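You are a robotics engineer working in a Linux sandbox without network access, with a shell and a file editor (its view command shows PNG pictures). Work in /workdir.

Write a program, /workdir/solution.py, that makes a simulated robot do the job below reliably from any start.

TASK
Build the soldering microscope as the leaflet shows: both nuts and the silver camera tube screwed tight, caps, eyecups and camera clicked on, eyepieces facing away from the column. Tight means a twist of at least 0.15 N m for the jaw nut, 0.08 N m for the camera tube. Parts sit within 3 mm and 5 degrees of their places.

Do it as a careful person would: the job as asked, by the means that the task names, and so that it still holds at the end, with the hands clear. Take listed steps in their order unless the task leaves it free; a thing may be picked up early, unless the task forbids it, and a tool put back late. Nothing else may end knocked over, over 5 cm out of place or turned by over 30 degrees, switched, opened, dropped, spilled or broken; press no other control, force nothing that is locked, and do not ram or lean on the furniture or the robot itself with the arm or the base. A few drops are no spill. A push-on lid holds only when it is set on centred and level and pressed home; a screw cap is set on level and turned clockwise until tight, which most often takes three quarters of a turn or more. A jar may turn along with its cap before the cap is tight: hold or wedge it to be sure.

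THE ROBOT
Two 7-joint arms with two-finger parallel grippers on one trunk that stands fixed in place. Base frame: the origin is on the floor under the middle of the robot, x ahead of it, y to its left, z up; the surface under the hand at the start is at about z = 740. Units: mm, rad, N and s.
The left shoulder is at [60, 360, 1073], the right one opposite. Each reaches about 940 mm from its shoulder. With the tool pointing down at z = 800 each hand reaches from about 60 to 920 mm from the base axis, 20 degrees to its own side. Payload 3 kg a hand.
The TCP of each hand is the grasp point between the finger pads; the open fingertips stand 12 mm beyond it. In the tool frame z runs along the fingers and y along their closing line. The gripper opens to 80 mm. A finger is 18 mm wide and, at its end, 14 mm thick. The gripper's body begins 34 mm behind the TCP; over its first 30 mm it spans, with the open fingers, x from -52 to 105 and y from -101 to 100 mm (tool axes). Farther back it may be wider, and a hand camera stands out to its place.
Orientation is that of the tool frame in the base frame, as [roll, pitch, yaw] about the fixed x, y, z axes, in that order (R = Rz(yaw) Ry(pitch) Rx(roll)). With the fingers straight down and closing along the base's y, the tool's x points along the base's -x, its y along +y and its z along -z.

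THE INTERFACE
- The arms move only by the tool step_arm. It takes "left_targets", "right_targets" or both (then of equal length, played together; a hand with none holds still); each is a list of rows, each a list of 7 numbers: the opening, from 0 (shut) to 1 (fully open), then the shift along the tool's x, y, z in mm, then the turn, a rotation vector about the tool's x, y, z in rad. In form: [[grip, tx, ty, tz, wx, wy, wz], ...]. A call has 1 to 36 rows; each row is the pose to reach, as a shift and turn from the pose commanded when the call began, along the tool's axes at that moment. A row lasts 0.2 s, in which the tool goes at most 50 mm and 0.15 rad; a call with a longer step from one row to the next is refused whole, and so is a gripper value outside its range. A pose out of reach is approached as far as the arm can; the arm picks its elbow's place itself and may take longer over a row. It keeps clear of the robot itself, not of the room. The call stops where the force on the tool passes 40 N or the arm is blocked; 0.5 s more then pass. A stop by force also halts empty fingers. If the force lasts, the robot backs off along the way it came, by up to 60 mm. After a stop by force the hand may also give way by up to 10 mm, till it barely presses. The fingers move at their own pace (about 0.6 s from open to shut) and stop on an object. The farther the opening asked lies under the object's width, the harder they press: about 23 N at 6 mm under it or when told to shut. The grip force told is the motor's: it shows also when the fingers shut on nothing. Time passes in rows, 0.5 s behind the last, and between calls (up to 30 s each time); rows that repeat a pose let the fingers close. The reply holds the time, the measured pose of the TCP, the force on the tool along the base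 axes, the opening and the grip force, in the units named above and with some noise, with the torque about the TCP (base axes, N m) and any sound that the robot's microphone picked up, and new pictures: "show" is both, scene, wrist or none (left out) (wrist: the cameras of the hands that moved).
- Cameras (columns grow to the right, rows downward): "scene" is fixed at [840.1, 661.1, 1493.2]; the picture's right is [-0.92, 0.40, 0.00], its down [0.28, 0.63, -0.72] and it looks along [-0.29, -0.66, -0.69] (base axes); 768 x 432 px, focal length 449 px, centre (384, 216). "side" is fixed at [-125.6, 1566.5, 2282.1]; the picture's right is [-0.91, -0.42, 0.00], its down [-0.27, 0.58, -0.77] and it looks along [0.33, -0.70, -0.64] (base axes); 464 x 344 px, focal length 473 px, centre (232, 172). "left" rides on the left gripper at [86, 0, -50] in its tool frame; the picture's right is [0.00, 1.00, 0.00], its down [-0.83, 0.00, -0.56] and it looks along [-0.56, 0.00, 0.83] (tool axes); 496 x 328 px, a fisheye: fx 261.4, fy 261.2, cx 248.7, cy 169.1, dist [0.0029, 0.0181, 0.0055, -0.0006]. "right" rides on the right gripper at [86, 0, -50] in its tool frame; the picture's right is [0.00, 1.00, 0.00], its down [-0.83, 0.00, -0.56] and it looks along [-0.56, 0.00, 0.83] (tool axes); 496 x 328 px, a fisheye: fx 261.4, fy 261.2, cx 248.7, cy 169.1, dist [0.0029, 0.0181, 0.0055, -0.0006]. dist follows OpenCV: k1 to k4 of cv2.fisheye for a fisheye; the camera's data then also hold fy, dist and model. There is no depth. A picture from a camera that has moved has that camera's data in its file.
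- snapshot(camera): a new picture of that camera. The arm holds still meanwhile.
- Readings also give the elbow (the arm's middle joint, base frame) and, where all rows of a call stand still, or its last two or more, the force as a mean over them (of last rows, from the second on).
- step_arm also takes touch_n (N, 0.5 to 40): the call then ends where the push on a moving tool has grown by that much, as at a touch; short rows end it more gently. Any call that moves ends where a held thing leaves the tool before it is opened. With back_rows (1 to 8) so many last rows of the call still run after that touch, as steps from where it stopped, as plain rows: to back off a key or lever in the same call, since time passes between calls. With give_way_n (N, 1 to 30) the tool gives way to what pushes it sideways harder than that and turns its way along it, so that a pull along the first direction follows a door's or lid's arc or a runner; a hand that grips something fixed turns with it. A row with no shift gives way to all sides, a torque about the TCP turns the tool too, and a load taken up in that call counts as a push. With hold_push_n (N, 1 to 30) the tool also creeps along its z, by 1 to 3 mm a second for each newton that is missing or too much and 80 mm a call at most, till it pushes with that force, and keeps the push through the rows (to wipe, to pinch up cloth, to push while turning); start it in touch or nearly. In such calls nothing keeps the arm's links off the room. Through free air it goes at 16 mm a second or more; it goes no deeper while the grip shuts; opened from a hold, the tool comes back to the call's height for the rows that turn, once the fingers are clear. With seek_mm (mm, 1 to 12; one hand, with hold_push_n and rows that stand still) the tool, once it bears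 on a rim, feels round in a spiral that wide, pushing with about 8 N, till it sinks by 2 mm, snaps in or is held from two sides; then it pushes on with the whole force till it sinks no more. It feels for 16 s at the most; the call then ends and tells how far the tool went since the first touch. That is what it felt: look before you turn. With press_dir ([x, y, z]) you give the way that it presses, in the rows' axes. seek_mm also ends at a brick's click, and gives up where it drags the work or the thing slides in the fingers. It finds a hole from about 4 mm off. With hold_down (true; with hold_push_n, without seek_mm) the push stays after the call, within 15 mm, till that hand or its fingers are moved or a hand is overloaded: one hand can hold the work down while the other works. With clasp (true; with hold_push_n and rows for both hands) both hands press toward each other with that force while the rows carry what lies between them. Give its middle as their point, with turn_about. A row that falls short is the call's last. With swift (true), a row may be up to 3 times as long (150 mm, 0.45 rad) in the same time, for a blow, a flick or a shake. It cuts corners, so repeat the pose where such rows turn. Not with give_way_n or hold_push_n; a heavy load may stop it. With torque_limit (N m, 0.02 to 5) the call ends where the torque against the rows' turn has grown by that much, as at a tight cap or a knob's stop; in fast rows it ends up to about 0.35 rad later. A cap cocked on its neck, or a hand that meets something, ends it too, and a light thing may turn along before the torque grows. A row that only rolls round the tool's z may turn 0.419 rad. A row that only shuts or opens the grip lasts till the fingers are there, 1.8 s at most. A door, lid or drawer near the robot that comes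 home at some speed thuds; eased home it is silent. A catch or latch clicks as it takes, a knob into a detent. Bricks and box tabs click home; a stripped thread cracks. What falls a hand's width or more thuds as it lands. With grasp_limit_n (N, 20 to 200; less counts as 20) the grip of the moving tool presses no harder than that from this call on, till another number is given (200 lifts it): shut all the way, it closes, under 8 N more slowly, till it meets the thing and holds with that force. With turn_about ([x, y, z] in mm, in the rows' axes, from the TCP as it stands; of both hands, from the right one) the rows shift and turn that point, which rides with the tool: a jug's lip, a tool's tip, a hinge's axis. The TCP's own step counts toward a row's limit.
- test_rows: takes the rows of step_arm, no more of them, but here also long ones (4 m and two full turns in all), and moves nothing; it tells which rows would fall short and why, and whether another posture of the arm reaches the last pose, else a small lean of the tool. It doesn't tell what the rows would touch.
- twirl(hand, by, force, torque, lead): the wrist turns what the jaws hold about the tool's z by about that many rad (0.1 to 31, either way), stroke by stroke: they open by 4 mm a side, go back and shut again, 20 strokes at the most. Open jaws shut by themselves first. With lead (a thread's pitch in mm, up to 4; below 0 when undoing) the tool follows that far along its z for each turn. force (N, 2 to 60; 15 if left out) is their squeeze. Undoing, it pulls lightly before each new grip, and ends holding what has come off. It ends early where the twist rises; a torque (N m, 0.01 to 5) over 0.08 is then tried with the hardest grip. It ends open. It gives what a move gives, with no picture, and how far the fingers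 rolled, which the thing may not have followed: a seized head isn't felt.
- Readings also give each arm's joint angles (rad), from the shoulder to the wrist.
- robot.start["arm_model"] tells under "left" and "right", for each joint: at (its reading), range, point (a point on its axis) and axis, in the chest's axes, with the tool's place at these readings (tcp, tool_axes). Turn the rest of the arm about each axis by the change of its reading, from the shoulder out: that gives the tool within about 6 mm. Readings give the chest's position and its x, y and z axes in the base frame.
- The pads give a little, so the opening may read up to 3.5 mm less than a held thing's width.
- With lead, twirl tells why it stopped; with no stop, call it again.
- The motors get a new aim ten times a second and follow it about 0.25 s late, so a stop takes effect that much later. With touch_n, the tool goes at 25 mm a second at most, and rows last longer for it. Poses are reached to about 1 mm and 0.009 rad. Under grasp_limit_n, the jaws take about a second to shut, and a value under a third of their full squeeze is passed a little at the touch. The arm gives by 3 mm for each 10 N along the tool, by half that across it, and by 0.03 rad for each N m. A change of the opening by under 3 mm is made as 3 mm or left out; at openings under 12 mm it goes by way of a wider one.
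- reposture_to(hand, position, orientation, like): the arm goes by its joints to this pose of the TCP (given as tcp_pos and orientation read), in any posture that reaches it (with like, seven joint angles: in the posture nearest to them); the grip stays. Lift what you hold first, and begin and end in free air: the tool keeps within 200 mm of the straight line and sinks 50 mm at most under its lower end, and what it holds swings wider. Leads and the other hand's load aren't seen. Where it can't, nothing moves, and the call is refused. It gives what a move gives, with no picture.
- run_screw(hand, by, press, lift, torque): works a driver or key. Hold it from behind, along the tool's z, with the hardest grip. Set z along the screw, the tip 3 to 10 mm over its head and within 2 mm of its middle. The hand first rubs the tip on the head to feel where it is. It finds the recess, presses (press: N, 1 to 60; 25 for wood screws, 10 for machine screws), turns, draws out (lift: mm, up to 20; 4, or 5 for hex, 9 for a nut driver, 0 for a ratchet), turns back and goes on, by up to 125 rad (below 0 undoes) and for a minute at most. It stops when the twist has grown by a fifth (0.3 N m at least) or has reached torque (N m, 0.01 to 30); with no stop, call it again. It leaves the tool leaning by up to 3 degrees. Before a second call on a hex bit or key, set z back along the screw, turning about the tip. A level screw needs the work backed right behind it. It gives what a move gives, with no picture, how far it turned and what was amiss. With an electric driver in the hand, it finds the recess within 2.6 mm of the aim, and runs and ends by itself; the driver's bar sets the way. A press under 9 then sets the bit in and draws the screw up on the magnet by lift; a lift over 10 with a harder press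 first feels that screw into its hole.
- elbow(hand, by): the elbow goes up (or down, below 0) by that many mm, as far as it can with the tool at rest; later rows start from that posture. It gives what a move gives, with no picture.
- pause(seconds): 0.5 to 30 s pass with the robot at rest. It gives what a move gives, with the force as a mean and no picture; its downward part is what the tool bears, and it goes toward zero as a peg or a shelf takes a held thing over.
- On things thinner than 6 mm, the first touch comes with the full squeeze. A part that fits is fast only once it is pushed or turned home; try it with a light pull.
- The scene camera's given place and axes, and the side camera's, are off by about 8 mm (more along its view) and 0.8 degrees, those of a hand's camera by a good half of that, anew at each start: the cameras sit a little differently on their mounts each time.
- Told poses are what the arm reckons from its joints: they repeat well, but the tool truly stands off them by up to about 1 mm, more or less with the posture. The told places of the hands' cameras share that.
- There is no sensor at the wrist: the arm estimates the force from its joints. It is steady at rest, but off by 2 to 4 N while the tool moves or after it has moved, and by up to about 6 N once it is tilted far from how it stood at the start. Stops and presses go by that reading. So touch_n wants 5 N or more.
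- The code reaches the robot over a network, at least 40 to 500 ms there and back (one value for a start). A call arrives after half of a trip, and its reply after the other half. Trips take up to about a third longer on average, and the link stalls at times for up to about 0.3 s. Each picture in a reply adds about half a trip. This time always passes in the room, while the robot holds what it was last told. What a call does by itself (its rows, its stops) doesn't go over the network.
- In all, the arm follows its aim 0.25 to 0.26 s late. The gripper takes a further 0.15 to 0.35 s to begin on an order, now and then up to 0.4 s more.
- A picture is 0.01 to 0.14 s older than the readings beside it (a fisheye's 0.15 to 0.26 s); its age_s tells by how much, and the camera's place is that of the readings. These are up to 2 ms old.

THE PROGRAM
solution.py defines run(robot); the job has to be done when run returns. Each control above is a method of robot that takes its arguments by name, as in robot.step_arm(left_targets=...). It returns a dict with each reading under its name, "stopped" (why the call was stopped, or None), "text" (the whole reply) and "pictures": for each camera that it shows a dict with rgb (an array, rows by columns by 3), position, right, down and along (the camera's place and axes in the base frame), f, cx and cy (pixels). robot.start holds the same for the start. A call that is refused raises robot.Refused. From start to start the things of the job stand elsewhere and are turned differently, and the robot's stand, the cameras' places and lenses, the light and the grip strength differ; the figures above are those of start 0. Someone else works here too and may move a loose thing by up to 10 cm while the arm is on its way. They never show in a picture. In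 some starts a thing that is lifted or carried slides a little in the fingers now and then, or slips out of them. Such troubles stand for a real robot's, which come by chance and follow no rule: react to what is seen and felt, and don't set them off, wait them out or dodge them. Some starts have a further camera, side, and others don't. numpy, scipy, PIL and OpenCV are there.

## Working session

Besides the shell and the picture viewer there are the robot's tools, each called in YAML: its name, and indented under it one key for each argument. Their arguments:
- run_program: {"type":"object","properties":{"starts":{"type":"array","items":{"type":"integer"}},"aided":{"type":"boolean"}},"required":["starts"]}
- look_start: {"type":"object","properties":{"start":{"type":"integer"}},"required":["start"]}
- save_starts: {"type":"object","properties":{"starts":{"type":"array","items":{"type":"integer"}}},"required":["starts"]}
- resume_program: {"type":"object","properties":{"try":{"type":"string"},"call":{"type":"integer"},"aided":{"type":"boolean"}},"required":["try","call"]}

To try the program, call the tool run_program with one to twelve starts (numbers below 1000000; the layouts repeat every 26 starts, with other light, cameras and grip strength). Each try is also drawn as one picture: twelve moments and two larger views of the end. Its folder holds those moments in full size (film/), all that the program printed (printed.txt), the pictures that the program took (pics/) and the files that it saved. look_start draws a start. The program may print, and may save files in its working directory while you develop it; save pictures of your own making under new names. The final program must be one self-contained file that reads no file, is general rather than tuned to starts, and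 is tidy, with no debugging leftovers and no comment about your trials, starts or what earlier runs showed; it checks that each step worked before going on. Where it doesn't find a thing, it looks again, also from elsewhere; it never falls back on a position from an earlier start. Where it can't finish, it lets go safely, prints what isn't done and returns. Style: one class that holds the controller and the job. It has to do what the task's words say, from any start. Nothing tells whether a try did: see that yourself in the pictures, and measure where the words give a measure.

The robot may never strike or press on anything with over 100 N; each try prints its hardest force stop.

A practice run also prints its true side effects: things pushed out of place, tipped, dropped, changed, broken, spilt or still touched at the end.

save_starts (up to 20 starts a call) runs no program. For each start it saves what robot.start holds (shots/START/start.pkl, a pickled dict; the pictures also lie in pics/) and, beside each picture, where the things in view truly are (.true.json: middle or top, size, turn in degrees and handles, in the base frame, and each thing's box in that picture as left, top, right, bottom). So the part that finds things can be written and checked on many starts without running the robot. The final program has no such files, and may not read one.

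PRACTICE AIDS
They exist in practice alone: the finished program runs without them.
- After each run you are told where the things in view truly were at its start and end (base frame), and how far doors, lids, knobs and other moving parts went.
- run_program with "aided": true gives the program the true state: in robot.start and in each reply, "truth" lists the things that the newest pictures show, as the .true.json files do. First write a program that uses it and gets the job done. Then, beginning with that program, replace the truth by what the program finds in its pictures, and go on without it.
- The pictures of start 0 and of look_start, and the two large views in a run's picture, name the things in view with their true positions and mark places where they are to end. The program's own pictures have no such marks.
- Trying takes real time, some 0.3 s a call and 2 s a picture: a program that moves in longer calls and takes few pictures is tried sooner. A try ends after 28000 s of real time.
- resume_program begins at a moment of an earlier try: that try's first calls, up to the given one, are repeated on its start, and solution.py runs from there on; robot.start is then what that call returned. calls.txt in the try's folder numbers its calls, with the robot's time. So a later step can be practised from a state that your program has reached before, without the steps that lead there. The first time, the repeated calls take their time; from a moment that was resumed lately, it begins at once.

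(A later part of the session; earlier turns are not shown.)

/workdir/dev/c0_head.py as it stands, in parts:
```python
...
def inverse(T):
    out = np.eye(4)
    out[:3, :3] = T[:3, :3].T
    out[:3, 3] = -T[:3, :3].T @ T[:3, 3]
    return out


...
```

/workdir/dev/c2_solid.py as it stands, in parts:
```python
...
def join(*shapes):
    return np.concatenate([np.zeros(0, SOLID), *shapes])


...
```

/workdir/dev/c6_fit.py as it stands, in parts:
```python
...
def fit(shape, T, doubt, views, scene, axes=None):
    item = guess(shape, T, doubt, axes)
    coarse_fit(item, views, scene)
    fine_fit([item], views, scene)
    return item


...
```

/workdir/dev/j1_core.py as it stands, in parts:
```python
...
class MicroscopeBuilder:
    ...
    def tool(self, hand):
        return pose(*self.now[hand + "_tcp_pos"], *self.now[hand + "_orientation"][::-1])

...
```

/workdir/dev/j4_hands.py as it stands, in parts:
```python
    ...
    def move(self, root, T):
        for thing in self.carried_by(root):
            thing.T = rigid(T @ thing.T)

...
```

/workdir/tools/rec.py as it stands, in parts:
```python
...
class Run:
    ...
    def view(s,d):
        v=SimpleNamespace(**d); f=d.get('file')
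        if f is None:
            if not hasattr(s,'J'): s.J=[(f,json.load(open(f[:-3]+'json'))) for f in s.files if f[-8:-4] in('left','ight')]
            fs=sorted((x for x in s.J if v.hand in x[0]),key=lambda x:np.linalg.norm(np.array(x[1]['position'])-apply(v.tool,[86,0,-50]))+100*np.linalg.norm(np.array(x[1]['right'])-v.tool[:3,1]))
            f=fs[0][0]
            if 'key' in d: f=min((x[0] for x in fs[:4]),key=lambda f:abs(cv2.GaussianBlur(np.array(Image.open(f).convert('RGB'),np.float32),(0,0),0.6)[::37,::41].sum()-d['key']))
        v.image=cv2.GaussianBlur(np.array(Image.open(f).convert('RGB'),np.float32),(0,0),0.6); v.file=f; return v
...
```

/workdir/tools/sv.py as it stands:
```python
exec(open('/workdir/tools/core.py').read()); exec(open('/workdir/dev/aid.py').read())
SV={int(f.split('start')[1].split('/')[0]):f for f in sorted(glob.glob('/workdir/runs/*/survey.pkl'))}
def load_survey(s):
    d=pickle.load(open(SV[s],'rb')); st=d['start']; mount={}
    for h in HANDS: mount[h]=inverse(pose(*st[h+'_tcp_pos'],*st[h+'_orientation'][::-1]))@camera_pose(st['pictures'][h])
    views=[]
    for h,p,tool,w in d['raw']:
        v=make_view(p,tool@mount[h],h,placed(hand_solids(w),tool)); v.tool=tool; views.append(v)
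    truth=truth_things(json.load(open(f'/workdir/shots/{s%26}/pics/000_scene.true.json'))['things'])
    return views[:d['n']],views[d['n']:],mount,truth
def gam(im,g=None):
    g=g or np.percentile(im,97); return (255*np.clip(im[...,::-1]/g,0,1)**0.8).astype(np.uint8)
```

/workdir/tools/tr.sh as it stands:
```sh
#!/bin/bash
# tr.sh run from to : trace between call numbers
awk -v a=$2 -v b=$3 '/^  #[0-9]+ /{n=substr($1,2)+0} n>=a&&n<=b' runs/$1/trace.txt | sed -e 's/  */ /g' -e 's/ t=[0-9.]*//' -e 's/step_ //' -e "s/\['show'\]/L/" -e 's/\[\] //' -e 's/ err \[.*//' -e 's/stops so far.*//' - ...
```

```bash
cd /workdir && f(){ tools/tr.sh $1 $2 $3 125 | grep -E "^ #|pick cup|cand"; echo; }; f 034_start104 116 146 | grep -v repos; f 034_start106 82 92; f 034_start106 115 119;  f 034_start106 174 183; f 034_start122 320 326;  f 034_start107 54 63
```

```text
 #116 l L p=[ 475.4 -187.2 825.9] F=[ 0. 0.4 -0.4] Tz=-0.01 w=46.3 g=0.0 
 [36] pick cup sup 0.71 seen 141 move [ 1.23 -0.12 0.08 -0. -0. -0. ]
 #117 l L p=[ 476.4 -187.3 780.9] F=[0.3 0.6 0. ] Tz=0.12 w=46.3 g=0.0 
 [37] pick cup sup 0.59 seen 205 move [-0.02 0.25 -0.05 -0. 0. -0. ]
 [38] pick cup sup 0.64 seen 346 move [ 0.02 -0.1 0.01 -0. 0. -0. ]
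 #118 l ['touch_n'] p=[ 476.3 -186.5 755.6] F=[-0.2 0.8 -0.8] Tz=0.09 w=46.3 g=0.0 
 #119 l p=[ 476.3 -187.4 756.4] F=[-0.6 0.7 0.3] Tz=0.09 w=32.8 g=29.4 
 #120 l p=[ 476.8 -186.9 770.7] F=[ 1. 0.7 -1.4] Tz=-0.07 w=33.5 g=29.2 
 #121 l p=[ 476.1 -187.1 825.6] F=[ 0.2 1.4 -1.2] Tz=0.04 w=18.5 g=17.7 stopped in row 2 (left hand): the held thing left the
 #122 l p=[ 476.1 -187.2 825.7] F=[ 0.2 1.4 -1.2] Tz=0.04 w=45.8 g=0.1 
 #126 r L p=[ 466.4 -181. 849. ] F=[ 0.8 -1.3 -1. ] Tz=0.08 w=80.1 g=0.2 
 #128 r L p=[ 501.6 -178.9 846.3] F=[ 0.1 2.3 -1.7] Tz=0.0 w=80.1 g=0.1 
 #130 r L p=[ 446.4 -201.3 844.7] F=[-0.1 -0.4 -1.8] Tz=0.02 w=80.1 g=0.2 
 #132 r L p=[ 477.3 -198.9 849.4] F=[ 0.5 0.4 -1.2] Tz=-0.01 w=80.1 g=0.1 
 cand cup 484,-218,0d(0,0,1):0.57/410 486,-218,-4d(0,0,-1):0.45/493 484,-129,1d(0.98,0,-0.2):0.16/278 555,-125,-1d(0.98,0,-0.
* pick cup [ 546.65 -206.99 740.58] right -15 [ 0. 0. 17.] 0.0 0.5 0.5
 #134 r L p=[ 546.7 -206.8 827.2] F=[-2.7 -0.8 -1.2] Tz=0.09 w=46.0 g=0.1 
 [39] pick cup sup 0.53 seen 171 move [ 4.46 -1.19 -0.12 -0. -0. -0. ]
 #135 r L p=[ 550.9 -208.2 782.5] F=[-1.9 -2.1 -1.2] Tz=0.29 w=46.0 g=0.0 
 [40] pick cup sup 0.02 seen 211 move [-1. 0.26 -0.09 -0. 0. 0. ]
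 #136 r p=[ 551.1 -208. 797.3] F=[-1.4 -1.4 -1.5] Tz=0.19 w=46.0 g=0.1 
 #137 r p=[ 551.1 -208. 827.1] F=[-1.6 -0.3 -1.5] Tz=-0.09 w=46.0 g=0.0 
 #139 r L p=[ 531.5 -190.8 875.7] F=[ 0.1 -0.4 -1.9] Tz=0.04 w=46.0 g=0.0 
 #141 r L p=[ 568.6 -204.9 905.8] F=[-0.3 2.8 -1.4] Tz=0.01 w=46.0 g=0.1 
 #143 r L p=[ 520. -219.7 844.5] F=[-0.3 -0.5 -1.3] Tz=0.11 w=46.0 g=0.0 
 #145 r L p=[ 548.5 -233.9 875.7] F=[-0.5 1.2 -0.4] Tz=0.06 w=46.0 g=0.0 
 cand cup 588,-151,-0:0.48/352 590,-150,4d(0,0,1):0.41/387 487,-131,-3d(0.98,0,-0.2):0.23/239 630,-361,2d(0.98,0,-0.2):0.18/1

 #82 repos r p=[ 440.1 -30.5 1120.8] F=[ 1.1 0.6 -2.2] Tz=-0.22 w=28.1 g=1.4 
 #83 r L p=[ 439.8 -30.1 1119.9] F=[ 1.1 0.6 -2.2] Tz=-0.22 w=28.1 g=1.5 
 #84 repos r p=[390.7 -85.7 825. ] F=[-0.4 -0.3 1.1] Tz=0.13 w=28.1 g=1.8 
 #85 r L p=[391.8 -85.9 832.1] F=[-0.8 -0.3 0.2] Tz=-0.13 w=28.1 g=2.1 
 #86 r ['touch_n'] p=[392. -85.7 800.6] F=[-0.4 -0.1 0.4] Tz=0.09 w=28.1 g=2.1 
 #87 r ['touch_n'] p=[391.5 -85.9 789.8] F=[-1. -0.2 -0.2] Tz=0.09 w=28.1 g=1.2 
 #88 r ['touch_n'] p=[391.4 -86.3 770.2] F=[-0.3 0.2 -0.5] Tz=0.18 w=28.1 g=2.0 
 #89 r ['touch_n'] p=[391.3 -85.7 760.5] F=[-1.7 -1.2 4.6] Tz=0.21 w=28.7 g=2.9 
 #90 r p=[391.2 -85.7 760.6] F=[-0.7 0.2 0.3] Tz=0.2 w=28.7 g=3.2 
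 #91 r p=[391.2 -85.7 760.7] F=[-0.3 0.3 0.5] Tz=0.25 w=45.8 g=0.0 
 #92 r p=[390.8 -86.1 775.3] F=[-1.3 0.2 -0.4] Tz=-0.21 w=45.8 g=0.1 

 #115 r L p=[390.2 -84.8 825.3] F=[ 0. -0.6 -0.2] Tz=0.01 w=46.1 g=0.1 
 [36] pick cup sup 0.63 seen 150 move [ 0.51 -0.68 -0.06 0. -0. 0. ]
 #116 r L p=[390.5 -85.9 780.8] F=[ 0.7 -0.5 -0.3] Tz=0.05 w=46.1 g=0.2 
 [37] pick cup sup 0.04 seen 211 move [ 3.54 2.15 0.29 -0. 0. -0. ]
 #117 r p=[390.7 -85.7 795.2] F=[-1.6 -0.9 -0.2] Tz=0.01 w=46.1 g=0.1 
 #118 r p=[390.8 -86.2 825.1] F=[-1.3 0.1 0.3] Tz=-0.02 w=46.1 g=0.1 
 #119 repos r p=[380.7 -76.4 852.8] F=[-1. -0.3 0. ] Tz=0.01 w=46.1 g=0.0 

 #174 r p=[ 440.6 -131.7 824.8] F=[-1.5 0.1 0.3] Tz=-0.12 w=46.1 g=0.0 
* pick cup [ 539.92 -312.49 740.47] right 0 [ 0. 0. 15.] 0.0 0.2 0.2
 #175 repos r p=[ 539.9 -311.3 825.4] F=[-0.8 -0.6 0.6] Tz=-0.11 w=46.1 g=0.1 
 #176 r L p=[ 540. -313. 825.1] F=[-1.2 -0.7 1. ] Tz=-0.17 w=46.1 g=0.1 
 [62] pick cup sup 0.64 seen 151 move [-0.15 -0.9 -0.21 0. 0. 0. ]
 #177 r L p=[ 539.4 -313. 780.6] F=[-0.3 0.1 0. ] Tz=0.15 w=46.1 g=0.0 
 [63] pick cup sup 0.31 seen 213 move [-0.11 1.13 0.06 0. 0. -0. ]
 [64] pick cup sup 0.44 seen 365 move [ 0.01 -0.63 0.05 0. 0. -0. ]
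 #178 r ['touch_n'] p=[ 539.9 -313.6 767.3] F=[-1. -2.1 2.9] Tz=0.06 w=46.1 g=0.8 stopped in row 5 (right hand): touch
 #179 r p=[ 539. -313.2 781.4] F=[-1.1 -0.1 0. ] Tz=-0.13 w=46.1 g=0.2 
 #180 r p=[ 538.9 -313.3 824.9] F=[-1. 0. 0.] Tz=-0.22 w=46.1 g=0.0 
* pick cup [ 439.67 -131.92 740.44] right 0 [ 0. 0. 15.] 0.0 0.2 0.2
 #181 repos r p=[ 439.9 -132. 825.1] F=[ 0. -1. 1.1] Tz=0.15 w=46.1 g=0.1 
 #182 r L p=[ 439.8 -131.8 825.2] F=[-0.2 -1. 0.9] Tz=0.12 w=46.1 g=0.1 
 [65] pick cup sup 0.01 seen 149 move [ 0.23 0.61 0.05 0. 0. -0. ]
 #183 repos r p=[ 431.4 -121.8 852.2] F=[ 0. -0.4 -0.1] Tz=-0.02 w=46.1 g=0.1 

 #320 r p=[ 671.9 -288. 824.5] F=[ 0.4 -1.5 -0.1] Tz=-0.13 w=46.0 g=0.1 
* pick cup [ 515.8 -156.55 740.09] right 0 [ 0. 0. 15.] 0.0 0.3 0.3
 #321 repos r p=[ 672.3 -288.2 900.1] F=[ 0.5 -1.8 0.2] Tz=-0.06 w=46.0 g=0.1 
 #322 repos r p=[ 515.4 -156.3 825. ] F=[ 0.4 -2.1 0.6] Tz=-0.06 w=46.0 g=0.1 
 #323 r L p=[ 515.7 -156.6 825.1] F=[ 0.2 -1.8 0.9] Tz=-0.04 w=46.0 g=0.0 
 [151] pick cup sup 0.69 seen 154 move [-0.12 -1.25 0.12 -0. 0. -0. ]
 #324 r L p=[ 515.2 -158.1 780.4] F=[ 0.1 -1.8 0.9] Tz=-0.09 w=46.0 g=0.0 
 [152] pick cup sup 0.57 seen 215 move [-0.08 0.29 -0.18 0. -0. -0. ]
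 [153] pick cup sup 0.63 seen 368 move [ 0.01 -0.12 0.03 0. -0. -0. ]
 #325 r ['touch_n'] p=[ 515.5 -157.9 755.7] F=[ 0.1 -0.8 -0.6] Tz=0.01 w=46.0 g=0.0 
 #326 r p=[ 515.5 -157.8 756.5] F=[-0.2 -1.3 1.4] Tz=-0.03 w=17.0 g=33.1 

 #54 repos r p=[ 499.7 -293.6 825.4] F=[-0.6 -1.4 0.5] Tz=-0.13 w=79.9 g=0.1 
 #55 r L p=[ 499.5 -293.6 825.4] F=[-0.6 -1.4 0.5] Tz=-0.13 w=45.9 g=0.1 
 [0] pick cup sup 0.63 seen 163 move [-0.47 0.13 1.1 0. -0. 0. ]
 #56 r L p=[ 499.3 -293.6 781. ] F=[-0.1 -0.5 -0.8] Tz=-0.16 w=45.9 g=0.0 
 [1] pick cup sup 0.56 seen 230 move [ 0.04 0.07 0.22 0. -0. 0. ]
 [2] pick cup sup 0.61 seen 449 move [-0.1 -0.08 0.1 0. 0. 0. ]
 #57 r ['touch_n'] p=[ 498.9 -293.5 757.2] F=[-1.2 -0.9 0.6] Tz=-0.07 w=45.9 g=0.1 
 #58 r p=[ 499. -293.5 757.3] F=[-0.6 -0.7 0.4] Tz=-0.06 w=28.5 g=1.6 
 #59 r p=[ 498.7 -293.3 771.6] F=[-0.2 -1.7 -0.9] Tz=-0.15 w=28.9 g=3.6 
 #60 r p=[ 499.1 -293.7 825. ] F=[ 0.3 -0.8 0. ] Tz=-0.07 w=28.9 g=3.6 
 #61 r L p=[ 499. -293.3 825.3] F=[ 0. -0.7 0.4] Tz=-0.05 w=28.5 g=2.4 
 #62 repos r p=[ 440.4 -29.4 1120.6] F=[ 0.8 -0.7 -0.7] Tz=-0.09 w=28.5 g=2.1 
 #63 r L p=[ 440.6 -29.7 1120.2] F=[ 0.8 -0.8 -0.6] Tz=-0.09 w=28.1 g=0.0 heard: thud | stopped in row 2 (right hand): the he
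```

```bash
cd /workdir && export OMP_NUM_THREADS=1 && cat > /tmp/cupb.py <<'E'
import sys
exec(open('/workdir/tools/rec.py').read())
def gauges(r,kind):
    W={}; picks=[]
    for l in open(r.d+'/trace.txt'):
        if l.startswith('  #') and ' w=' in l: n=int(l.split()[0][1:]); W[n]=(float(l.split(' w=')[1].split()[0]),float(l.split(' g=')[1].split()[0]))
    last=None
    for i,x in enumerate(r.R):
        if x['who']=='pick': last=None
        if x['who']=='gauge' and x['kind']==kind and x['doubt'][0]==0.2:
            if last is None: last=[]; picks.append(last)
            x['w']=W[x['call']]; last.append(x)
    return picks
if __name__=='__main__':
  for n in sys.argv[1:]:
    r=Run(n)
    for P in gauges(r,'cup'):
        prior=inverse(P[0]['axes'])@P[0]['T0']; out=[]
        for x in P[:3]:
            V=[r.view(d) for d in x['views']]; tool=x['axes']; w=x['w'][0]
            for v in V: v.focal=r.view(x['views'][0]).focal[1]*np.array([w/35.9 if w<31 else 1,1])
            it=fit(x['shape'],tool@prior,[2.5,.4,2.5,.006,.06,.006],V,join(),tool)
            out.append(f"w{w:.0f} {it.support:.2f} {it.move[0]:4.1f} {it.move[1]:4.1f} {it.move[2]:4.1f} {it.move[4]*57:2.0f}")
        print(n[4:],' | '.join(out),flush=True)
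E
python /tmp/cupb.py 033_start10{4,5,7,8,9}/ 033_start11{0,1,2}/ 034_start122/ 034_start106/
```

```text
start104/ w28 0.42  0.4 -0.1 -0.6  1 | w28 0.39  0.3 -0.1 -0.4  1 | w34 0.38 -0.4  0.2  0.1  0
start104/ w27 0.46  0.9 -0.2  4.5  0 | w27 0.45  0.7 -0.2  7.8  0 | w34 0.45 -0.3  0.1  8.6 -0
start105/ w28 0.41  0.6 -0.1 -0.2  1 | w28 0.44  1.1 -0.0 -0.4  1 | w34 0.50 -0.9  0.2  1.1  0
start105/ w28 0.47  0.6 -0.3 -0.4  1 | w28 0.49  0.5 -0.4 -0.4  0 | w34 0.42 -0.1  0.1 -0.0  0
start107/ w27 0.43  1.8 -0.5  2.3  2 | w26 0.49  1.2 -0.8  6.1  1 | w33 0.51 -1.3  0.0  8.0 -0
start107/ w28 0.57  0.2 -0.5 -0.0  0 | w28 0.51  0.0 -0.6  0.0  0 | w34 0.42 -1.4  0.0  0.7  0
start107/ w28 0.53  0.6 -0.6  0.5  1 | w28 0.52  0.3 -0.7  0.7  0 | w34 0.45 -1.4 -0.0  1.9  0
start108/ w28 0.53 -0.1 -0.3  0.1  0 | w28 0.62  0.3 -0.4  0.3  0 | w35 0.55  0.1 -0.0  0.6  0
start108/ w28 0.54  1.2 -0.3  0.1  1 | w28 0.55  1.1 -0.3  0.3  0 | w34 0.51  0.2  0.0  0.8  0
start109/ w28 0.53  1.1 -0.0 -0.6  1 | w28 0.56  1.0 -0.0 -0.5  1 | w35 0.45  0.4  0.2 -0.0  0
start110/ w28 0.55  0.4  0.0 -0.2  1 | w28 0.57  0.4  0.1 -0.2  0 | w34 0.49 -0.8  0.3  0.6  0
start110/ w28 0.51  0.1 -0.0 -0.3  0 | w28 0.57  0.1 -0.0 -0.2  0 | w34 0.51 -0.9  0.2  0.5  0
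start111/ w28 0.41  0.2 -0.2 -0.1  0 | w28 0.45  0.2 -0.2 -0.1  0 | w35 0.37 -0.3  0.3  0.3  0
start111/ w27 0.42 -0.4 -0.3 -0.2 -0 | w27 0.50 -0.4 -0.4 -0.3  0 | w35 0.46 -0.9  0.4  0.0 -0
start112/ w28 0.58  0.2 -0.6  0.0 -1 | w28 0.55 -0.2 -0.7  0.3 -1 | w35 0.46 -0.4  0.2  0.4 -0
start112/ w28 0.46  0.8  0.2 -0.7  1 | w28 0.39  0.7  0.2 -0.6  1 | w34 0.38 -0.4  0.0  0.0  0
start122/ w29 0.39  1.4 -0.1  3.7  1 | w29 0.45  1.3 -0.0  7.5  4 | w29 0.48  0.7 -0.1  8.8  0
start122/ w29 0.54  0.2  0.1 -0.2  0 | w29 0.53  0.1  0.0 -0.1  0 | w29 0.55  0.3  0.1 -0.2  0
start122/ w23 0.53  0.7 -0.1 -0.3  0 | w23 0.47  0.5 -0.2 -0.0  0 | w23 0.52  0.7 -0.1 -0.3  0
start122/ w24 0.48  0.5 -0.2 -0.4 -0 | w24 0.50  0.1 -0.2 -0.0  0 | w24 0.11 -2.8 -0.0 -4.0 -0
start122/ w20 0.45  0.7 -0.3 -0.8  0 | w20 0.49  0.4 -0.3 -0.5  0 | w20 0.43  0.8 -0.3 -0.8  0
start122/ w19 0.51  0.9 -0.3 -0.6 -1 | w19 0.48  0.8 -0.3 -0.4 -1 | w19 0.44  1.0 -0.3 -0.6 -1
start122/ w26 0.54  0.6 -0.0 -0.4  0 | w26 0.51  0.6 -0.0 -0.3  0 | w26 0.53  0.8 -0.0 -0.5  0
start122/ w23 0.50  0.6 -0.1 -0.3  0 | w23 0.51  0.5 -0.1 -0.2  0 | w23 0.54  0.7 -0.1 -0.3  0
start122/ w24 0.44 -1.5 -0.1  1.4  2 | w24 0.36 -0.6 -0.0 -0.5  1 | w24 0.45 -1.3 -0.1  1.4  2
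start122/ w20 0.50  0.4 -0.3 -0.2  0 | w20 0.49  0.3 -0.3 -0.1  0 | w20 0.51  0.5 -0.3 -0.2  0
start122/ w20 0.42 -1.1 -0.2  1.4  2 | w20 0.51  0.2 -0.2 -0.1  0 | w20 0.43 -1.0 -0.2  1.5  1
start122/ w17 0.45  0.5 -0.4 -0.4  0 | w17 0.48  0.6 -0.3 -0.4  0 | w17 0.42  0.5 -0.3 -0.3  0
start106/ w26 0.48  0.8  0.9 -0.2  1 | w26 0.45  0.6  0.9  0.0  1 | w26 0.44  0.7  0.9 -0.0  1
start106/ w28 0.44  1.6  0.6  3.5  1 | w28 0.46  1.2  0.7  6.4  1 | w28 0.52  1.3  0.7  6.3  1
start106/ w24 0.31  0.7  0.9 -0.6  1 | w24 0.25  1.0  0.8 -0.8  2 | w24 0.27  0.8  0.7 -0.6  1
start106/ w19 0.21 -0.5  0.3 -0.0  2 | w19 0.15 -1.0  0.1 -1.1  5 | w19 0.21 -0.3  0.3 -0.1  2
start106/ w32 0.49 -0.0 -0.8 -0.5 -0 | w32 0.45 -0.0 -0.7 -0.4 -1 | w32 0.49 -0.0 -0.7 -0.6 -0
start106/ w24 0.55  0.1  0.2  0.4  2 | w24 0.60 -0.1  0.2  0.4  2 | w24 0.55  0.1  0.2  0.4  2
start106/ w19 0.22 -0.6  0.4  0.1  2 | w19 0.21 -0.5  0.3  0.2  2 | w19 0.21 -0.5  0.4  0.1  2
start106/ w19 0.25  0.2  0.2 -0.2  2 | w19 0.15 -0.6  0.2 -0.6  0 | w19 0.22  1.3  0.1 -0.8  2
start106/ w18 0.15 -0.5  0.2  0.1  2 | w18 0.11 -1.5  0.0 -0.5  4 | w18 0.14 -0.2  0.2 -0.3  2
```

```bash
cd /workdir && grep -E "cand cup|SEARCH" runs/033_start109/trace.txt | tail -32 | cut -c1-150; echo; grep -E "cand cup|SEARCH" runs/033_start106/trace.txt | tail -26 | cut -c1-150;  awk '/ g=[1-9][0-9]/{for(i=1;i<=NF;i++) if($i ~ /^w=/) w=int(substr($i,3)); else if($i ~ /^g=/) g=substr($i,3); s[w]+=g; n[w]++} END{for(k in s) if(n[k]>8) printf "%d:%.0f ",k,s[k]/n[k]}' runs/033_start122/trace.txt; ls runs/033_start109/pics | tail -3; ls runs/033_start109/film
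```

```text
* SEARCH ['jaw'] [654. 249.]
* SEARCH ['cup'] [472. -82.]
  cand cup 559,-133,10d(0.98,0,-0.2):0.33/119 614,68,0:0.42/62 454,-131,-1d(0.98,0,-0.2):0.31/130 574,-128,0d(0.98,0,-0.2):0.23/98 587,66,0:0.30/45
* SEARCH ['cup'] [ 559. -133.]
  cand cup 582,-132,6d(0.98,0,-0.2):0.35/134 463,-130,-5d(0.98,0,-0.2):0.34/137 519,-132,0d(0.98,0,-0.2):0.33/133 453,-122,0:0.16/140 635,-61,21d(0,0,
* SEARCH ['cup'] [ 463. -130.]
  cand cup 451,-131,14d(0.98,0,-0.2):0.29/237 481,-130,14d(0.98,0,-0.2):0.26/226 520,-125,-1d(0.98,0,-0.2):0.16/201 612,-129,-1d(0.98,0,-0.2):0.17/130
* SEARCH ['cup'] [ 454. -131.]
  cand cup 450,-130,11d(0.98,0,-0.2):0.25/226 572,-133,-3d(0.98,0,-0.2):0.23/154 523,-126,0d(0.98,0,-0.2):0.14/217 603,-130,-1d(0.98,0,-0.2):0.19/110 
  cand cup 682,-90,12d(0.98,0,-0.2):0.26/239 631,70,-0:0.26/186 763,-488,2d(0.98,0,-0.2):0.33/95 632,-57,20:0.22/98 634,-55,20d(0,0,1):0.26/84
* SEARCH ['cup'] [682. -90.]
  cand cup 751,-160,8d(0.98,0,-0.2):0.50/140 681,-1,2d(0.98,0,-0.2):0.32/102 679,-74,-0d(0.98,0,-0.2):0.27/109 667,-28,20d(0.98,0,-0.2):0.25/91 605,65
* SEARCH ['cup'] [ 751. -160.]
  cand cup 595,-130,1d(0.98,0,-0.2):0.28/194 757,-302,1d(0.98,0,-0.2):0.30/145 664,-34,20d(0.98,0,-0.2):0.28/90 750,-209,-1d(0.98,0,-0.2):0.18/167 627
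* SEARCH ['cup'] [ 595. -130.]
  cand cup 474,-130,13d(0.98,0,-0.2):0.31/154 568,-129,-3d(0.98,0,-0.2):0.32/145 531,-132,-1d(0.98,0,-0.2):0.29/136 453,-120,1d(0,0,1):0.23/100 630,-6
* SEARCH ['cup'] [ 474. -130.]
  cand cup 455,-126,3d(0.98,0,-0.2):0.31/145 514,-126,0d(0.98,0,-0.2):0.23/184 640,-128,-1d(0.98,0,-0.2):0.32/86 561,-132,-0d(0.98,0,-0.2):0.15/141 62
* SEARCH ['cup'] [ 640. -128.]
  cand cup 489,-133,-2d(0.98,0,-0.2):0.30/95 584,-122,5d(0.98,0,-0.2):0.25/125 520,-126,1d(0.98,0,-0.2):0.21/131 619,-130,-1d(0.98,0,-0.2):0.21/107 65
* SEARCH ['cup'] [ 489. -133.]
  cand cup 451,-130,13d(0.98,0,-0.2):0.29/249 619,-67,26d(0.98,0,-0.2):0.42/98 419,-81,0d(0.98,0,-0.2):0.23/192 418,17,-0d(0.98,0,-0.2):0.25/139 565,-
* SEARCH ['cup'] [ 584. -122.]
  cand cup 525,-136,14d(0.98,0,-0.2):0.40/105 469,-129,10d(0.98,0,-0.2):0.39/94 607,-134,11d(0.98,0,-0.2):0.36/86 585,-133,-0d(0.98,0,-0.2):0.23/89 63
* SEARCH ['cup'] [ 525. -136.]
  cand cup 458,-121,-2d(0.98,0,-0.2):0.32/195 521,-132,1d(0.98,0,-0.2):0.31/193 579,-130,-0d(0.98,0,-0.2):0.24/178 629,-65,21d(0.98,0,-0.2):0.20/143 6
* SEARCH ['cup'] [ 469. -129.]
  cand cup 451,-131,13d(0.98,0,-0.2):0.31/186 519,-105,19d(0.98,0,-0.2):0.25/157 633,-59,21d(0,0,1):0.27/68 452,-122,-0d(0,0,1):0.20/120 618,-129,-1d(
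* SEARCH ['cup'] [ 519. -105.]
  cand cup 456,-131,14d(0.98,0,-0.2):0.33/168 529,-134,3d(0.98,0,-0.2):0.37/128 598,-129,0d(0.98,0,-0.2):0.31/109 479,-129,-1d(0.98,0,-0.2):0.26/119 6
* SEARCH ['cup'] [ 456. -131.]
  cand cup 456,-124,2d(0.98,0,-0.2):0.33/229 601,-126,-5d(0.98,0,-0.2):0.28/129 572,-127,-4d(0.98,0,-0.2):0.28/129 520,-136,-2d(0.98,0,-0.2):0.14/186 

* SEARCH ['cup'] [480. -26.]
  cand cup 477,-86,-0d(0.98,0,-0.2):0.32/139 488,-86,-0d(0.98,0,-0.2):0.32/134 552,-87,5d(0.98,0,-0.2):0.28/132 607,-83,0d(0.98,0,-0.2):0.16/124 490,1
* SEARCH ['cup'] [477. -86.]
  cand cup 391,-85,8d(0,0,1):0.49/199 469,-86,8d(0.98,0,-0.2):0.33/155 396,-99,-0:0.15/238 538,-92,-2d(0.98,0,-0.2):0.18/147 642,-22,20:0.20/104
* SEARCH ['cup'] [391. -85.]
  cand cup 462,-80,4d(0.98,0,-0.2):0.20/265 439,-33,-0d(0.98,0,-0.2):0.12/226 435,42,-1d(0.98,0,-0.2):0.15/145 540,-96,-1d(0.98,0,-0.2):0.14/156 542,-
* SEARCH ['cup'] [552. -87.]
  cand cup 391,-86,0d(0,0,-1):0.71/289 391,-85,7d(0,0,1):0.54/230 480,-80,-2d(0.98,0,-0.2):0.35/167 532,-82,1d(0.98,0,-0.2):0.21/248 643,-9,20d(0.98,0
* SEARCH ['cup'] [391. -86.]
  cand cup 470,-85,-0d(0.98,0,-0.2):0.16/236 435,41,0d(0.98,0,-0.2):0.16/150 440,-38,-0d(0.98,0,-0.2):0.12/230 534,-81,-0d(0.98,0,-0.2):0.14/115 542,-
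  cand cup 541,-311,-1:0.71/408 541,-311,3d(0,0,1):0.62/383 771,491,0d(0.98,0,-0.2):0.19/189 713,491,-0d(0.98,0,-0.2):0.16/202 755,491,0d(0.98,0,-0.2)
* SEARCH ['cup'] [ 541. -311.]
  cand cup 541,-310,0:0.71/511 541,-311,2d(0,0,1):0.36/491 539,-311,-2d(0.98,0,-0.2):0.27/318 523,-317,1d(0.98,0,-0.2):0.09/289 632,-216,0d(0.98,0,-0.
* SEARCH ['cup'] [487. -33.]
  cand cup 472,-87,-2d(0.98,0,-0.2):0.31/124 595,-85,7d(0.98,0,-0.2):0.24/127 577,-84,-1d(0.98,0,-0.2):0.24/120 535,-90,-0d(0.98,0,-0.2):0.17/112 648,
* SEARCH ['cup'] [472. -87.]
  cand cup 393,-86,0d(0,0,-1):0.44/294 391,-84,6d(0,0,1):0.49/211 471,-85,6d(0.98,0,-0.2):0.31/218 586,-80,0d(0.98,0,-0.2):0.14/159 547,-84,-0d(0.98,0
* SEARCH ['cup'] [393. -86.]
  cand cup 481,-87,5d(0.98,0,-0.2):0.22/239 469,-83,-3d(0.98,0,-0.2):0.20/277 439,-34,-0d(0.98,0,-0.2):0.12/227 543,-91,-0d(0.98,0,-0.2):0.12/124 541,
  cand cup 472,-85,6d(0.98,0,-0.2):0.28/224 648,-12,20:0.17/171 650,-11,21d(0,0,1):0.16/163 761,483,0d(0.98,0,-0.2):0.15/190 743,501,1d(0.98,0,-0.2):0
* SEARCH ['cup'] [472. -85.]
  cand cup 392,-84,7d(0,0,1):0.49/239 394,-86,6d(0,0,-1):0.32/332 475,-82,3d(0.98,0,-0.2):0.32/206 535,-84,-0d(0.98,0,-0.2):0.16/149 541,-77,1d(0.98,0
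* SEARCH ['cup'] [392. -84.]
  cand cup 481,-82,-0d(0.98,0,-0.2):0.16/252 441,-66,-0d(0.98,0,-0.2):0.16/260 435,40,0d(0.98,0,-0.2):0.14/149 537,-95,-1d(0.98,0,-0.2):0.14/161 421,-
* SEARCH ['cup'] [743. 501.]
  cand cup 711,509,19d(0.98,0,-0.2):0.53/32 763,509,19d(0.98,0,-0.2):0.53/29 867,494,0d(0.98,0,-0.2):0.30/47 813,489,-0d(0.98,0,-0.2):0.19/58
19:30 22:32 23:32 25:32 26:33 27:33 29:30 33:32 34:24 35:28 36:27 39:33 41:33 43:33 50:32 54:28 58:29 993_right.png
997_right.json
997_right.png
00_0s.png
01_46s.png
02_126s.png
03_237s.png
04_369s.png
05_569s.png
06_927s.png
07_1145s.png
08_1409s.png
09_1735s.png
10_2134s.png
11_2614s.png
```

```bash
cd /workdir && wc -l dev/*.py && cat tools/build.sh && cat dev/j4_hands.py
```

```text
    14 dev/aid.py
    96 dev/c0_head.py
    81 dev/c1_kin.py
   171 dev/c2_solid.py
   130 dev/c3_view.py
    51 dev/c4_hand.py
   281 dev/c5_parts.py
   142 dev/c6_fit.py
   116 dev/c7_search.py
    78 dev/c8_plan.py
    52 dev/dims.py
    15 dev/e1.py
    41 dev/e2.py
    58 dev/e3.py
    39 dev/e4.py
    22 dev/e5.py
   235 dev/j1_core.py
   176 dev/j2_see.py
   147 dev/j3_plan.py
   281 dev/j4_hands.py
   162 dev/j5_screw.py
    95 dev/j6_job.py
    41 dev/lib0.py
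    85 dev/log.py
    15 dev/r1.py
    28 dev/r2.py
    19 dev/r3.py
  2671 total
#!/bin/bash
# build.sh [extra files]: concatenates the pieces into solution.py
cd /workdir; cat dev/c[0-8]_*.py dev/j[0-9]_*.py "$@" > solution.py; python -m py_compile solution.py && wc -l solution.py

    # ------------------------------------------------------------ close looks

    def with_load(self, view):
        thing = self.held[view.hand]
        if thing is None:
            return view
        return changed_view(view, placed(SHAPES[thing.kind], view.tool @ thing.in_hand))

    def sight(self, things, views, doubt, axes, start=np.eye(4)):
        """Fits things to the views as one body. Its pose is the move that corrects them."""
        return fit(join(*map(solids_of, things)), start, doubt,
                   [self.with_load(view) for view in views], self.scene(*things), axes)

    def carried_by(self, root):
        """A thing and all that is built on it."""
        return [root, *[t for thing in self.things if thing.support is root for t in self.carried_by(thing)]]

    def move(self, root, T):
        for thing in self.carried_by(root):
            thing.T = rigid(T @ thing.T)

    def locate(self, thing, views, doubt, axes=None, needed=FAINT):
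        """Corrects a thing's pose by close views. Tells whether they show it."""
        item = self.sight([thing], views, doubt, thing.T if axes is None else axes)
        if item.support > needed:
            self.move(thing, item.T)
        return item.support > needed

    def body_of(self, thing):
        """The head, which turns in its seat, if the thing is built on it, and else the base."""
        return thing if thing.kind in ("head", "base") else self.body_of(thing.support)

    def near(self, support, mouth):
        """The things that are fast to a support round a place."""
        return [thing for thing in self.carried_by(self.body_of(support))
                if distances(solids_of(thing), mouth[:3, 3]) < 40]

    def locate_work(self, support, mouth, views):
        """Corrects the pose of all that is fast to a support by how it looks round a place."""
        body = self.body_of(support)
        if body.kind == "head":
            doubt, axes = [1.5, 1.5, 0.8, 0.008, 0.008, 0.05], body.T @ pose(z=80)
        else:
            lean = 0.008 if "column" in self.built else 0.001
            doubt, axes = [1.5, 1.5, 0.8, lean, lean, 0.01], mouth
        item = self.sight(self.near(support, mouth), views, doubt, axes)
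        if item.support > FAINT:
            self.move(body, item.T)
        return item.support > FAINT

    def look_round(self, hand, things, mouth):
        """A view from where the tool is, and the two nearby that best fix things round a place."""
        first, scene = self.look(hand), self.obstacles(hand)
        solids, others = join(*map(solids_of, things)), self.scene(*things)
        points, start, q = self.riding_points(hand), self.aim[hand], self.joints(hand)
        across = unit(start[:3, 1] - mouth[:3, 2] * (start[:3, 1] @ mouth[:3, 2]))
        options = []
        for sideways in (-55, -20, 20, 55):
            for ahead in (-60, -30, 0, 30, 60):
                T = shifted(start, sideways * across + ahead * np.cross(across, mouth[:3, 2]))
                if carried_clearance(points, np.array([T, (T + start) / 2]), scene).min() > 12:
                    view = changed_view(self.with_load(first), join(), T @ inverse(start))
                    options.append((T, information(view, solids, others, mouth)))
        known = np.diag(np.array([2, 2, 1, 0.01, 0.01, 0.01]) ** -2.0)
        known += information(self.with_load(first), solids, others, mouth)
        views, usual = [first], self.posture(hand, start, scene, q, 3.0)[0]
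        while options and len(views) < 3:
            best = np.argmin([np.linalg.inv(known + gain)[:2, :2].trace() for _, gain in options])
            T, gain = options.pop(best)
            if self.posture(hand, T, scene, q, 3.0)[0] < usual + 1.5:
                if len(views) > 1 and carried_clearance(points, (T + self.aim[hand])[None] / 2, scene)[0] < 12:
                    self.glide(hand, start)
                views.append(self.look(hand, T))
                known += gain
                options = [option for option in options if np.linalg.norm(option[0] - T) > 38]
        self.glide(hand, start)
        return views

    def holds(self, hand):
        """Whether the opening fits the part. A rubber cup gives way, so there it tells nothing."""
        thing = self.held[hand]
        return thing.kind == "cup" or -4 < self.now[hand + "_grip_width"] - thing.origin.grip.width < 3

    def gauge(self, hand, views):
        """Corrects how the thing sits in the fingers: as before, or slid a little or far.

        Tells whether it has slid. A squeezed cup looks like a round one in a narrowed picture.
        """
        def trial(shift, lean, slide=np.eye(4)):
            doubt = [shift, 0.4, shift, 0.006, lean, 0.006]
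            return fit(SHAPES[thing.kind], tool @ slide @ before, doubt, riding, join(), tool)

        thing, tool, before = self.held[hand], views[-1].tool, self.held[hand].in_hand
        if not self.holds(hand):
            raise RuntimeError(f"the {thing.kind} is not held")
        riding = [changed_view(view, self.scene(), tool @ inverse(view.tool)) for view in views]
        for view in riding if thing.kind == "cup" else ():
            view.focal = view.focal * [self.now[hand + "_grip_width"] / thing.origin.grip.width, 1]
        best = trial(0.2, 0.012)
        for item in (trial(2.5, 0.06), trial(6.0, 0.15)):
            if item.support > FAINT and evidence(item) > 1.15 * evidence(best):
                best = item
        if best.support < 0.35:
            item = max((trial(3.0, 0.08, pose(x, 0, z, pitch=lean))
                        for x, z, lean in product((-8, 0, 8), (0, 9, 18), (-0.27, 0, 0.27))), key=evidence)
            if item.support > FAINT and evidence(item) > 1.4 * evidence(best):
                best = item
        if best.support > HINT:
            thing.in_hand = inverse(tool) @ best.T
        slide = to_twist(inverse(before) @ thing.in_hand)
        return np.linalg.norm(slide[:3]) > 1.0 or np.linalg.norm(slide[3:]) > 0.025

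    # ------------------------------------------------------------ taking and putting

    def grasp(self, hand, T, grip):
        """Goes down on a part at that pose and shuts the fingers."""
        goal = T @ grip.T
        self.glide(hand, goal, step=5, touch_n=8)
        if np.linalg.norm(self.tool(hand)[:3, 3] - goal[:3, 3]) > 3:
            raise RuntimeError("the fingers met something")
        self.glide(hand, opening=grip.width - SQUEEZE)

    def pick(self, plan):
        thing, stance = plan.thing, plan.take
        hand, turn = stance.hand, inverse(thing.T) @ stance.T
        upright = KIT[thing.kind].turns == 0 and abs(thing.T[2, 2]) > 0.7
        self.reach_for(stance)
        doubt, views = level_doubt(3, 1e-4 if upright else 0.05, 0.7, 0.03 if thing.down else 1e-4), []
        for height in (stance.way, 25 * unit(stance.way)):
            views.append(self.look(hand, shifted(thing.T @ turn @ stance.grip.T, height)))
            place = thing.T[:3, 3]
            if not self.locate(thing, views[-1:], doubt, pose(*place)):
                self.forget(thing, place)
                raise RuntimeError(f"the {thing.kind} is not where it was")
        if np.linalg.norm(thing.T[:3, 3] - place) < 3:
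            self.locate(thing, views, doubt, pose(*place))
        stance.T = thing.T @ turn
        self.grasp(hand, stance.T, stance.grip)
        thing.origin, thing.in_hand = stance, inverse(self.tool(hand)) @ stance.T
        thing.in_hand[1, 3] = 0
        self.held[hand] = thing
        if not self.holds(hand):
            raise RuntimeError(f"the {thing.kind} is not in the fingers")
        self.back_off(hand)
        self.gauge(hand, [self.look(hand)])

    def ease_off(self, hand, way):
        """Draws back till the tool no longer pushes along a way."""
        push = max(-way @ self.now[hand + "_wrist_force"], 0)
        self.glide(hand, shifted(self.aim[hand], -way * GIVE * push), step=3, rest=1)
        self.aim[hand] = self.tool(hand)

    def press(self, hand, way, force, **options):
        """Pushes along a way with a force, and eases off again."""
        self.glide(hand, rest=4, hold_push_n=force, press_dir=(way @ self.aim[hand][:3, :3]).tolist(), **options)
        self.ease_off(hand, way)

    def press_home(self, hand, way):
        """Pushes harder and harder till there is a click. Tells whether there was one."""
        start = self.tool(hand)[:3, 3]
        for force in (12, 18, 24, 30):
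            if not self.clicked() and (self.tool(hand)[:3, 3] - start) @ way < 8:
                self.press(hand, way, force)
        return self.clicked()

    def clicked(self):
        return any("snap" in sound or "click" in sound for sound in self.sounds)

    def lower(self, hand, T, depth):
        """Brings the held part straight to a pose, feeling its way closely over the last so many mm."""
        goal, way = T @ inverse(self.held[hand].in_hand), unit(self.stance[hand].way)
        if not self.glide(hand, shifted(goal, way * (depth + 3)), step=5, rest=1, touch_n=10):
            return
        goal = self.aim[hand] @ inverse(self.tool(hand)) @ goal
        legs = [(depth - 8, 1.5, 7), (8, 5, 9)] if depth > 22 else []
        for height, pace, force in [*legs, (-3, 1.5, 7)]:
            if not self.glide(hand, shifted(goal, way * height), step=pace, touch_n=force):
                break

    def line_up(self, hand, T):
        """Brings the held part to a pose, and looks till it has stopped sliding in the fingers."""
        for _ in range(4):
            if not self.gauge(hand, [self.look(hand, T @ inverse(self.held[hand].in_hand))]):
                break

    def release(self, hand, T):
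        """Lets go of the part, which is then at that pose, and draws back."""
        thing, self.held[hand] = self.held[hand], None
        thing.T = T
        self.glide(hand, opening=opening_for(self.stance[hand].grip))
        self.back_off(hand)

    def set_down(self, stance):
        hand, thing = stance.hand, self.held[stance.hand]
        self.reach_for(stance)
        self.line_up(hand, shifted(stance.T, stance.way))
        self.lower(hand, stance.T, 35)
        self.ease_off(hand, -unit(stance.way))
        self.release(hand, stance.T)

    def carry(self, plan):
        """Takes a part to another place on the bench."""
        self.pick(plan)
        self.set_down(plan.put)
        plan.thing.lift = None
        if plan.thing.down or plan.thing.kind == "column":
            self.forget(plan.thing, apply(plan.put.T, SHAPES[plan.thing.kind]["T"][:, :3, 3].mean(0)))

    def insert(self, hand, step, seat, stray):
        """Lines the held part up with its seat, straying so far, and puts it in. Tells whether it went in.

        Where it stops short it may have slid in the fingers. On the rim it then feels for the
        opening, and further in it is set straight and pushed on.
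        """
        def mouth():
            return support.T @ seat @ pose(z=step.lead)

        def offset():
            return inverse(support.T @ seat) @ self.tool(hand) @ thing.in_hand

        def is_in():
            return self.clicked() or offset()[2, 3] - step.thread < np.clip(step.lead / 4, 2.5, 7) + 2 * step.click

        thing, support = self.held[hand], self.built[step.support]
        views = self.look_round(hand, self.near(support, mouth()), mouth())
        self.gauge(hand, views)
        self.locate_work(support, mouth(), views)
        self.locate(support, views, [0.5, 0.5, 0.3, 0.004, 0.004, 0.008 if KIT[support.kind].turns else 1e-4], mouth())
        way, seat = mouth()[:3, 2], seat @ pose(*self.chance.normal(0, stray, 2))
        self.stance[hand].way = way * np.linalg.norm(self.stance[hand].way)
        self.line_up(hand, mouth() @ pose(z=12))
        self.sounds = []
        self.lower(hand, support.T @ seat @ pose(z=step.thread), step.lead - step.thread)
        self.ease_off(hand, -way)
        for force in (8, 12, 18):
            if is_in() or self.gauge(hand, [self.look(hand)]) and is_in():
                break
            height = offset()[2, 3]
            if height > step.lead - 3 and force > 8:
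                break
            if height > step.lead - 3:
                self.press(hand, -way, force, seek_mm=3)
            else:
                straight = support.T @ seat @ pose(*apply(offset(), (step.lead - height) / 2 * UP)[:2], height)
                goal = straight @ inverse(thing.in_hand)
                self.glide(hand, goal, step=1.0, touch_n=force)
                self.glide(hand, shifted(goal, -way * (height - step.thread + 3)), step=3, touch_n=force)
                self.ease_off(hand, -way)
        if not is_in():
            return False
        thing.fast = step.click and self.press_home(hand, -way)
        return True

    def put(self, plan, step):
        thing, support, hand = plan.thing, self.built[step.support], plan.put.hand
        seat = inverse(support.T) @ plan.put.T
        self.reach_for(plan.put)
        for stray in (0, 0, 0.5, 0.7):
            if self.insert(hand, step, seat, stray):
                break
            self.back_off(hand)
        else:
            raise RuntimeError("it does not go on")
        thing.down = None
        seat, thing.lift = step.seat @ pose(z=step.thread), plan.put.way
        self.release(hand, support.T @ seat)
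        views = self.look_round(hand, [thing], thing.T)
        self.locate_work(support, thing.T, views)
        thing.T = support.T @ seat
        doubt = [1.5, 1.5, 2, 0.015, 0.015, 0.02 if KIT[thing.kind].turns else 1e-4]
        if not self.locate(thing, views, doubt, needed=HINT):
            self.forget(thing, thing.T[:3, 3])
            raise RuntimeError("it has not stayed in its place")
        off = to_twist(inverse(support.T @ seat) @ thing.T)
        self.note("off", step.name, off * [1, 1, 1, 57, 57, 57])
        if not thing.fast and (np.linalg.norm(off[:3]) > 3 + 1.5 * step.click or np.linalg.norm(off[3:]) > 5 * DEG):
            raise RuntimeError("it does not sit right")
        thing.T = thing.T @ pose(z=-off[2])
        thing.support = support
        self.built[step.name] = thing
```

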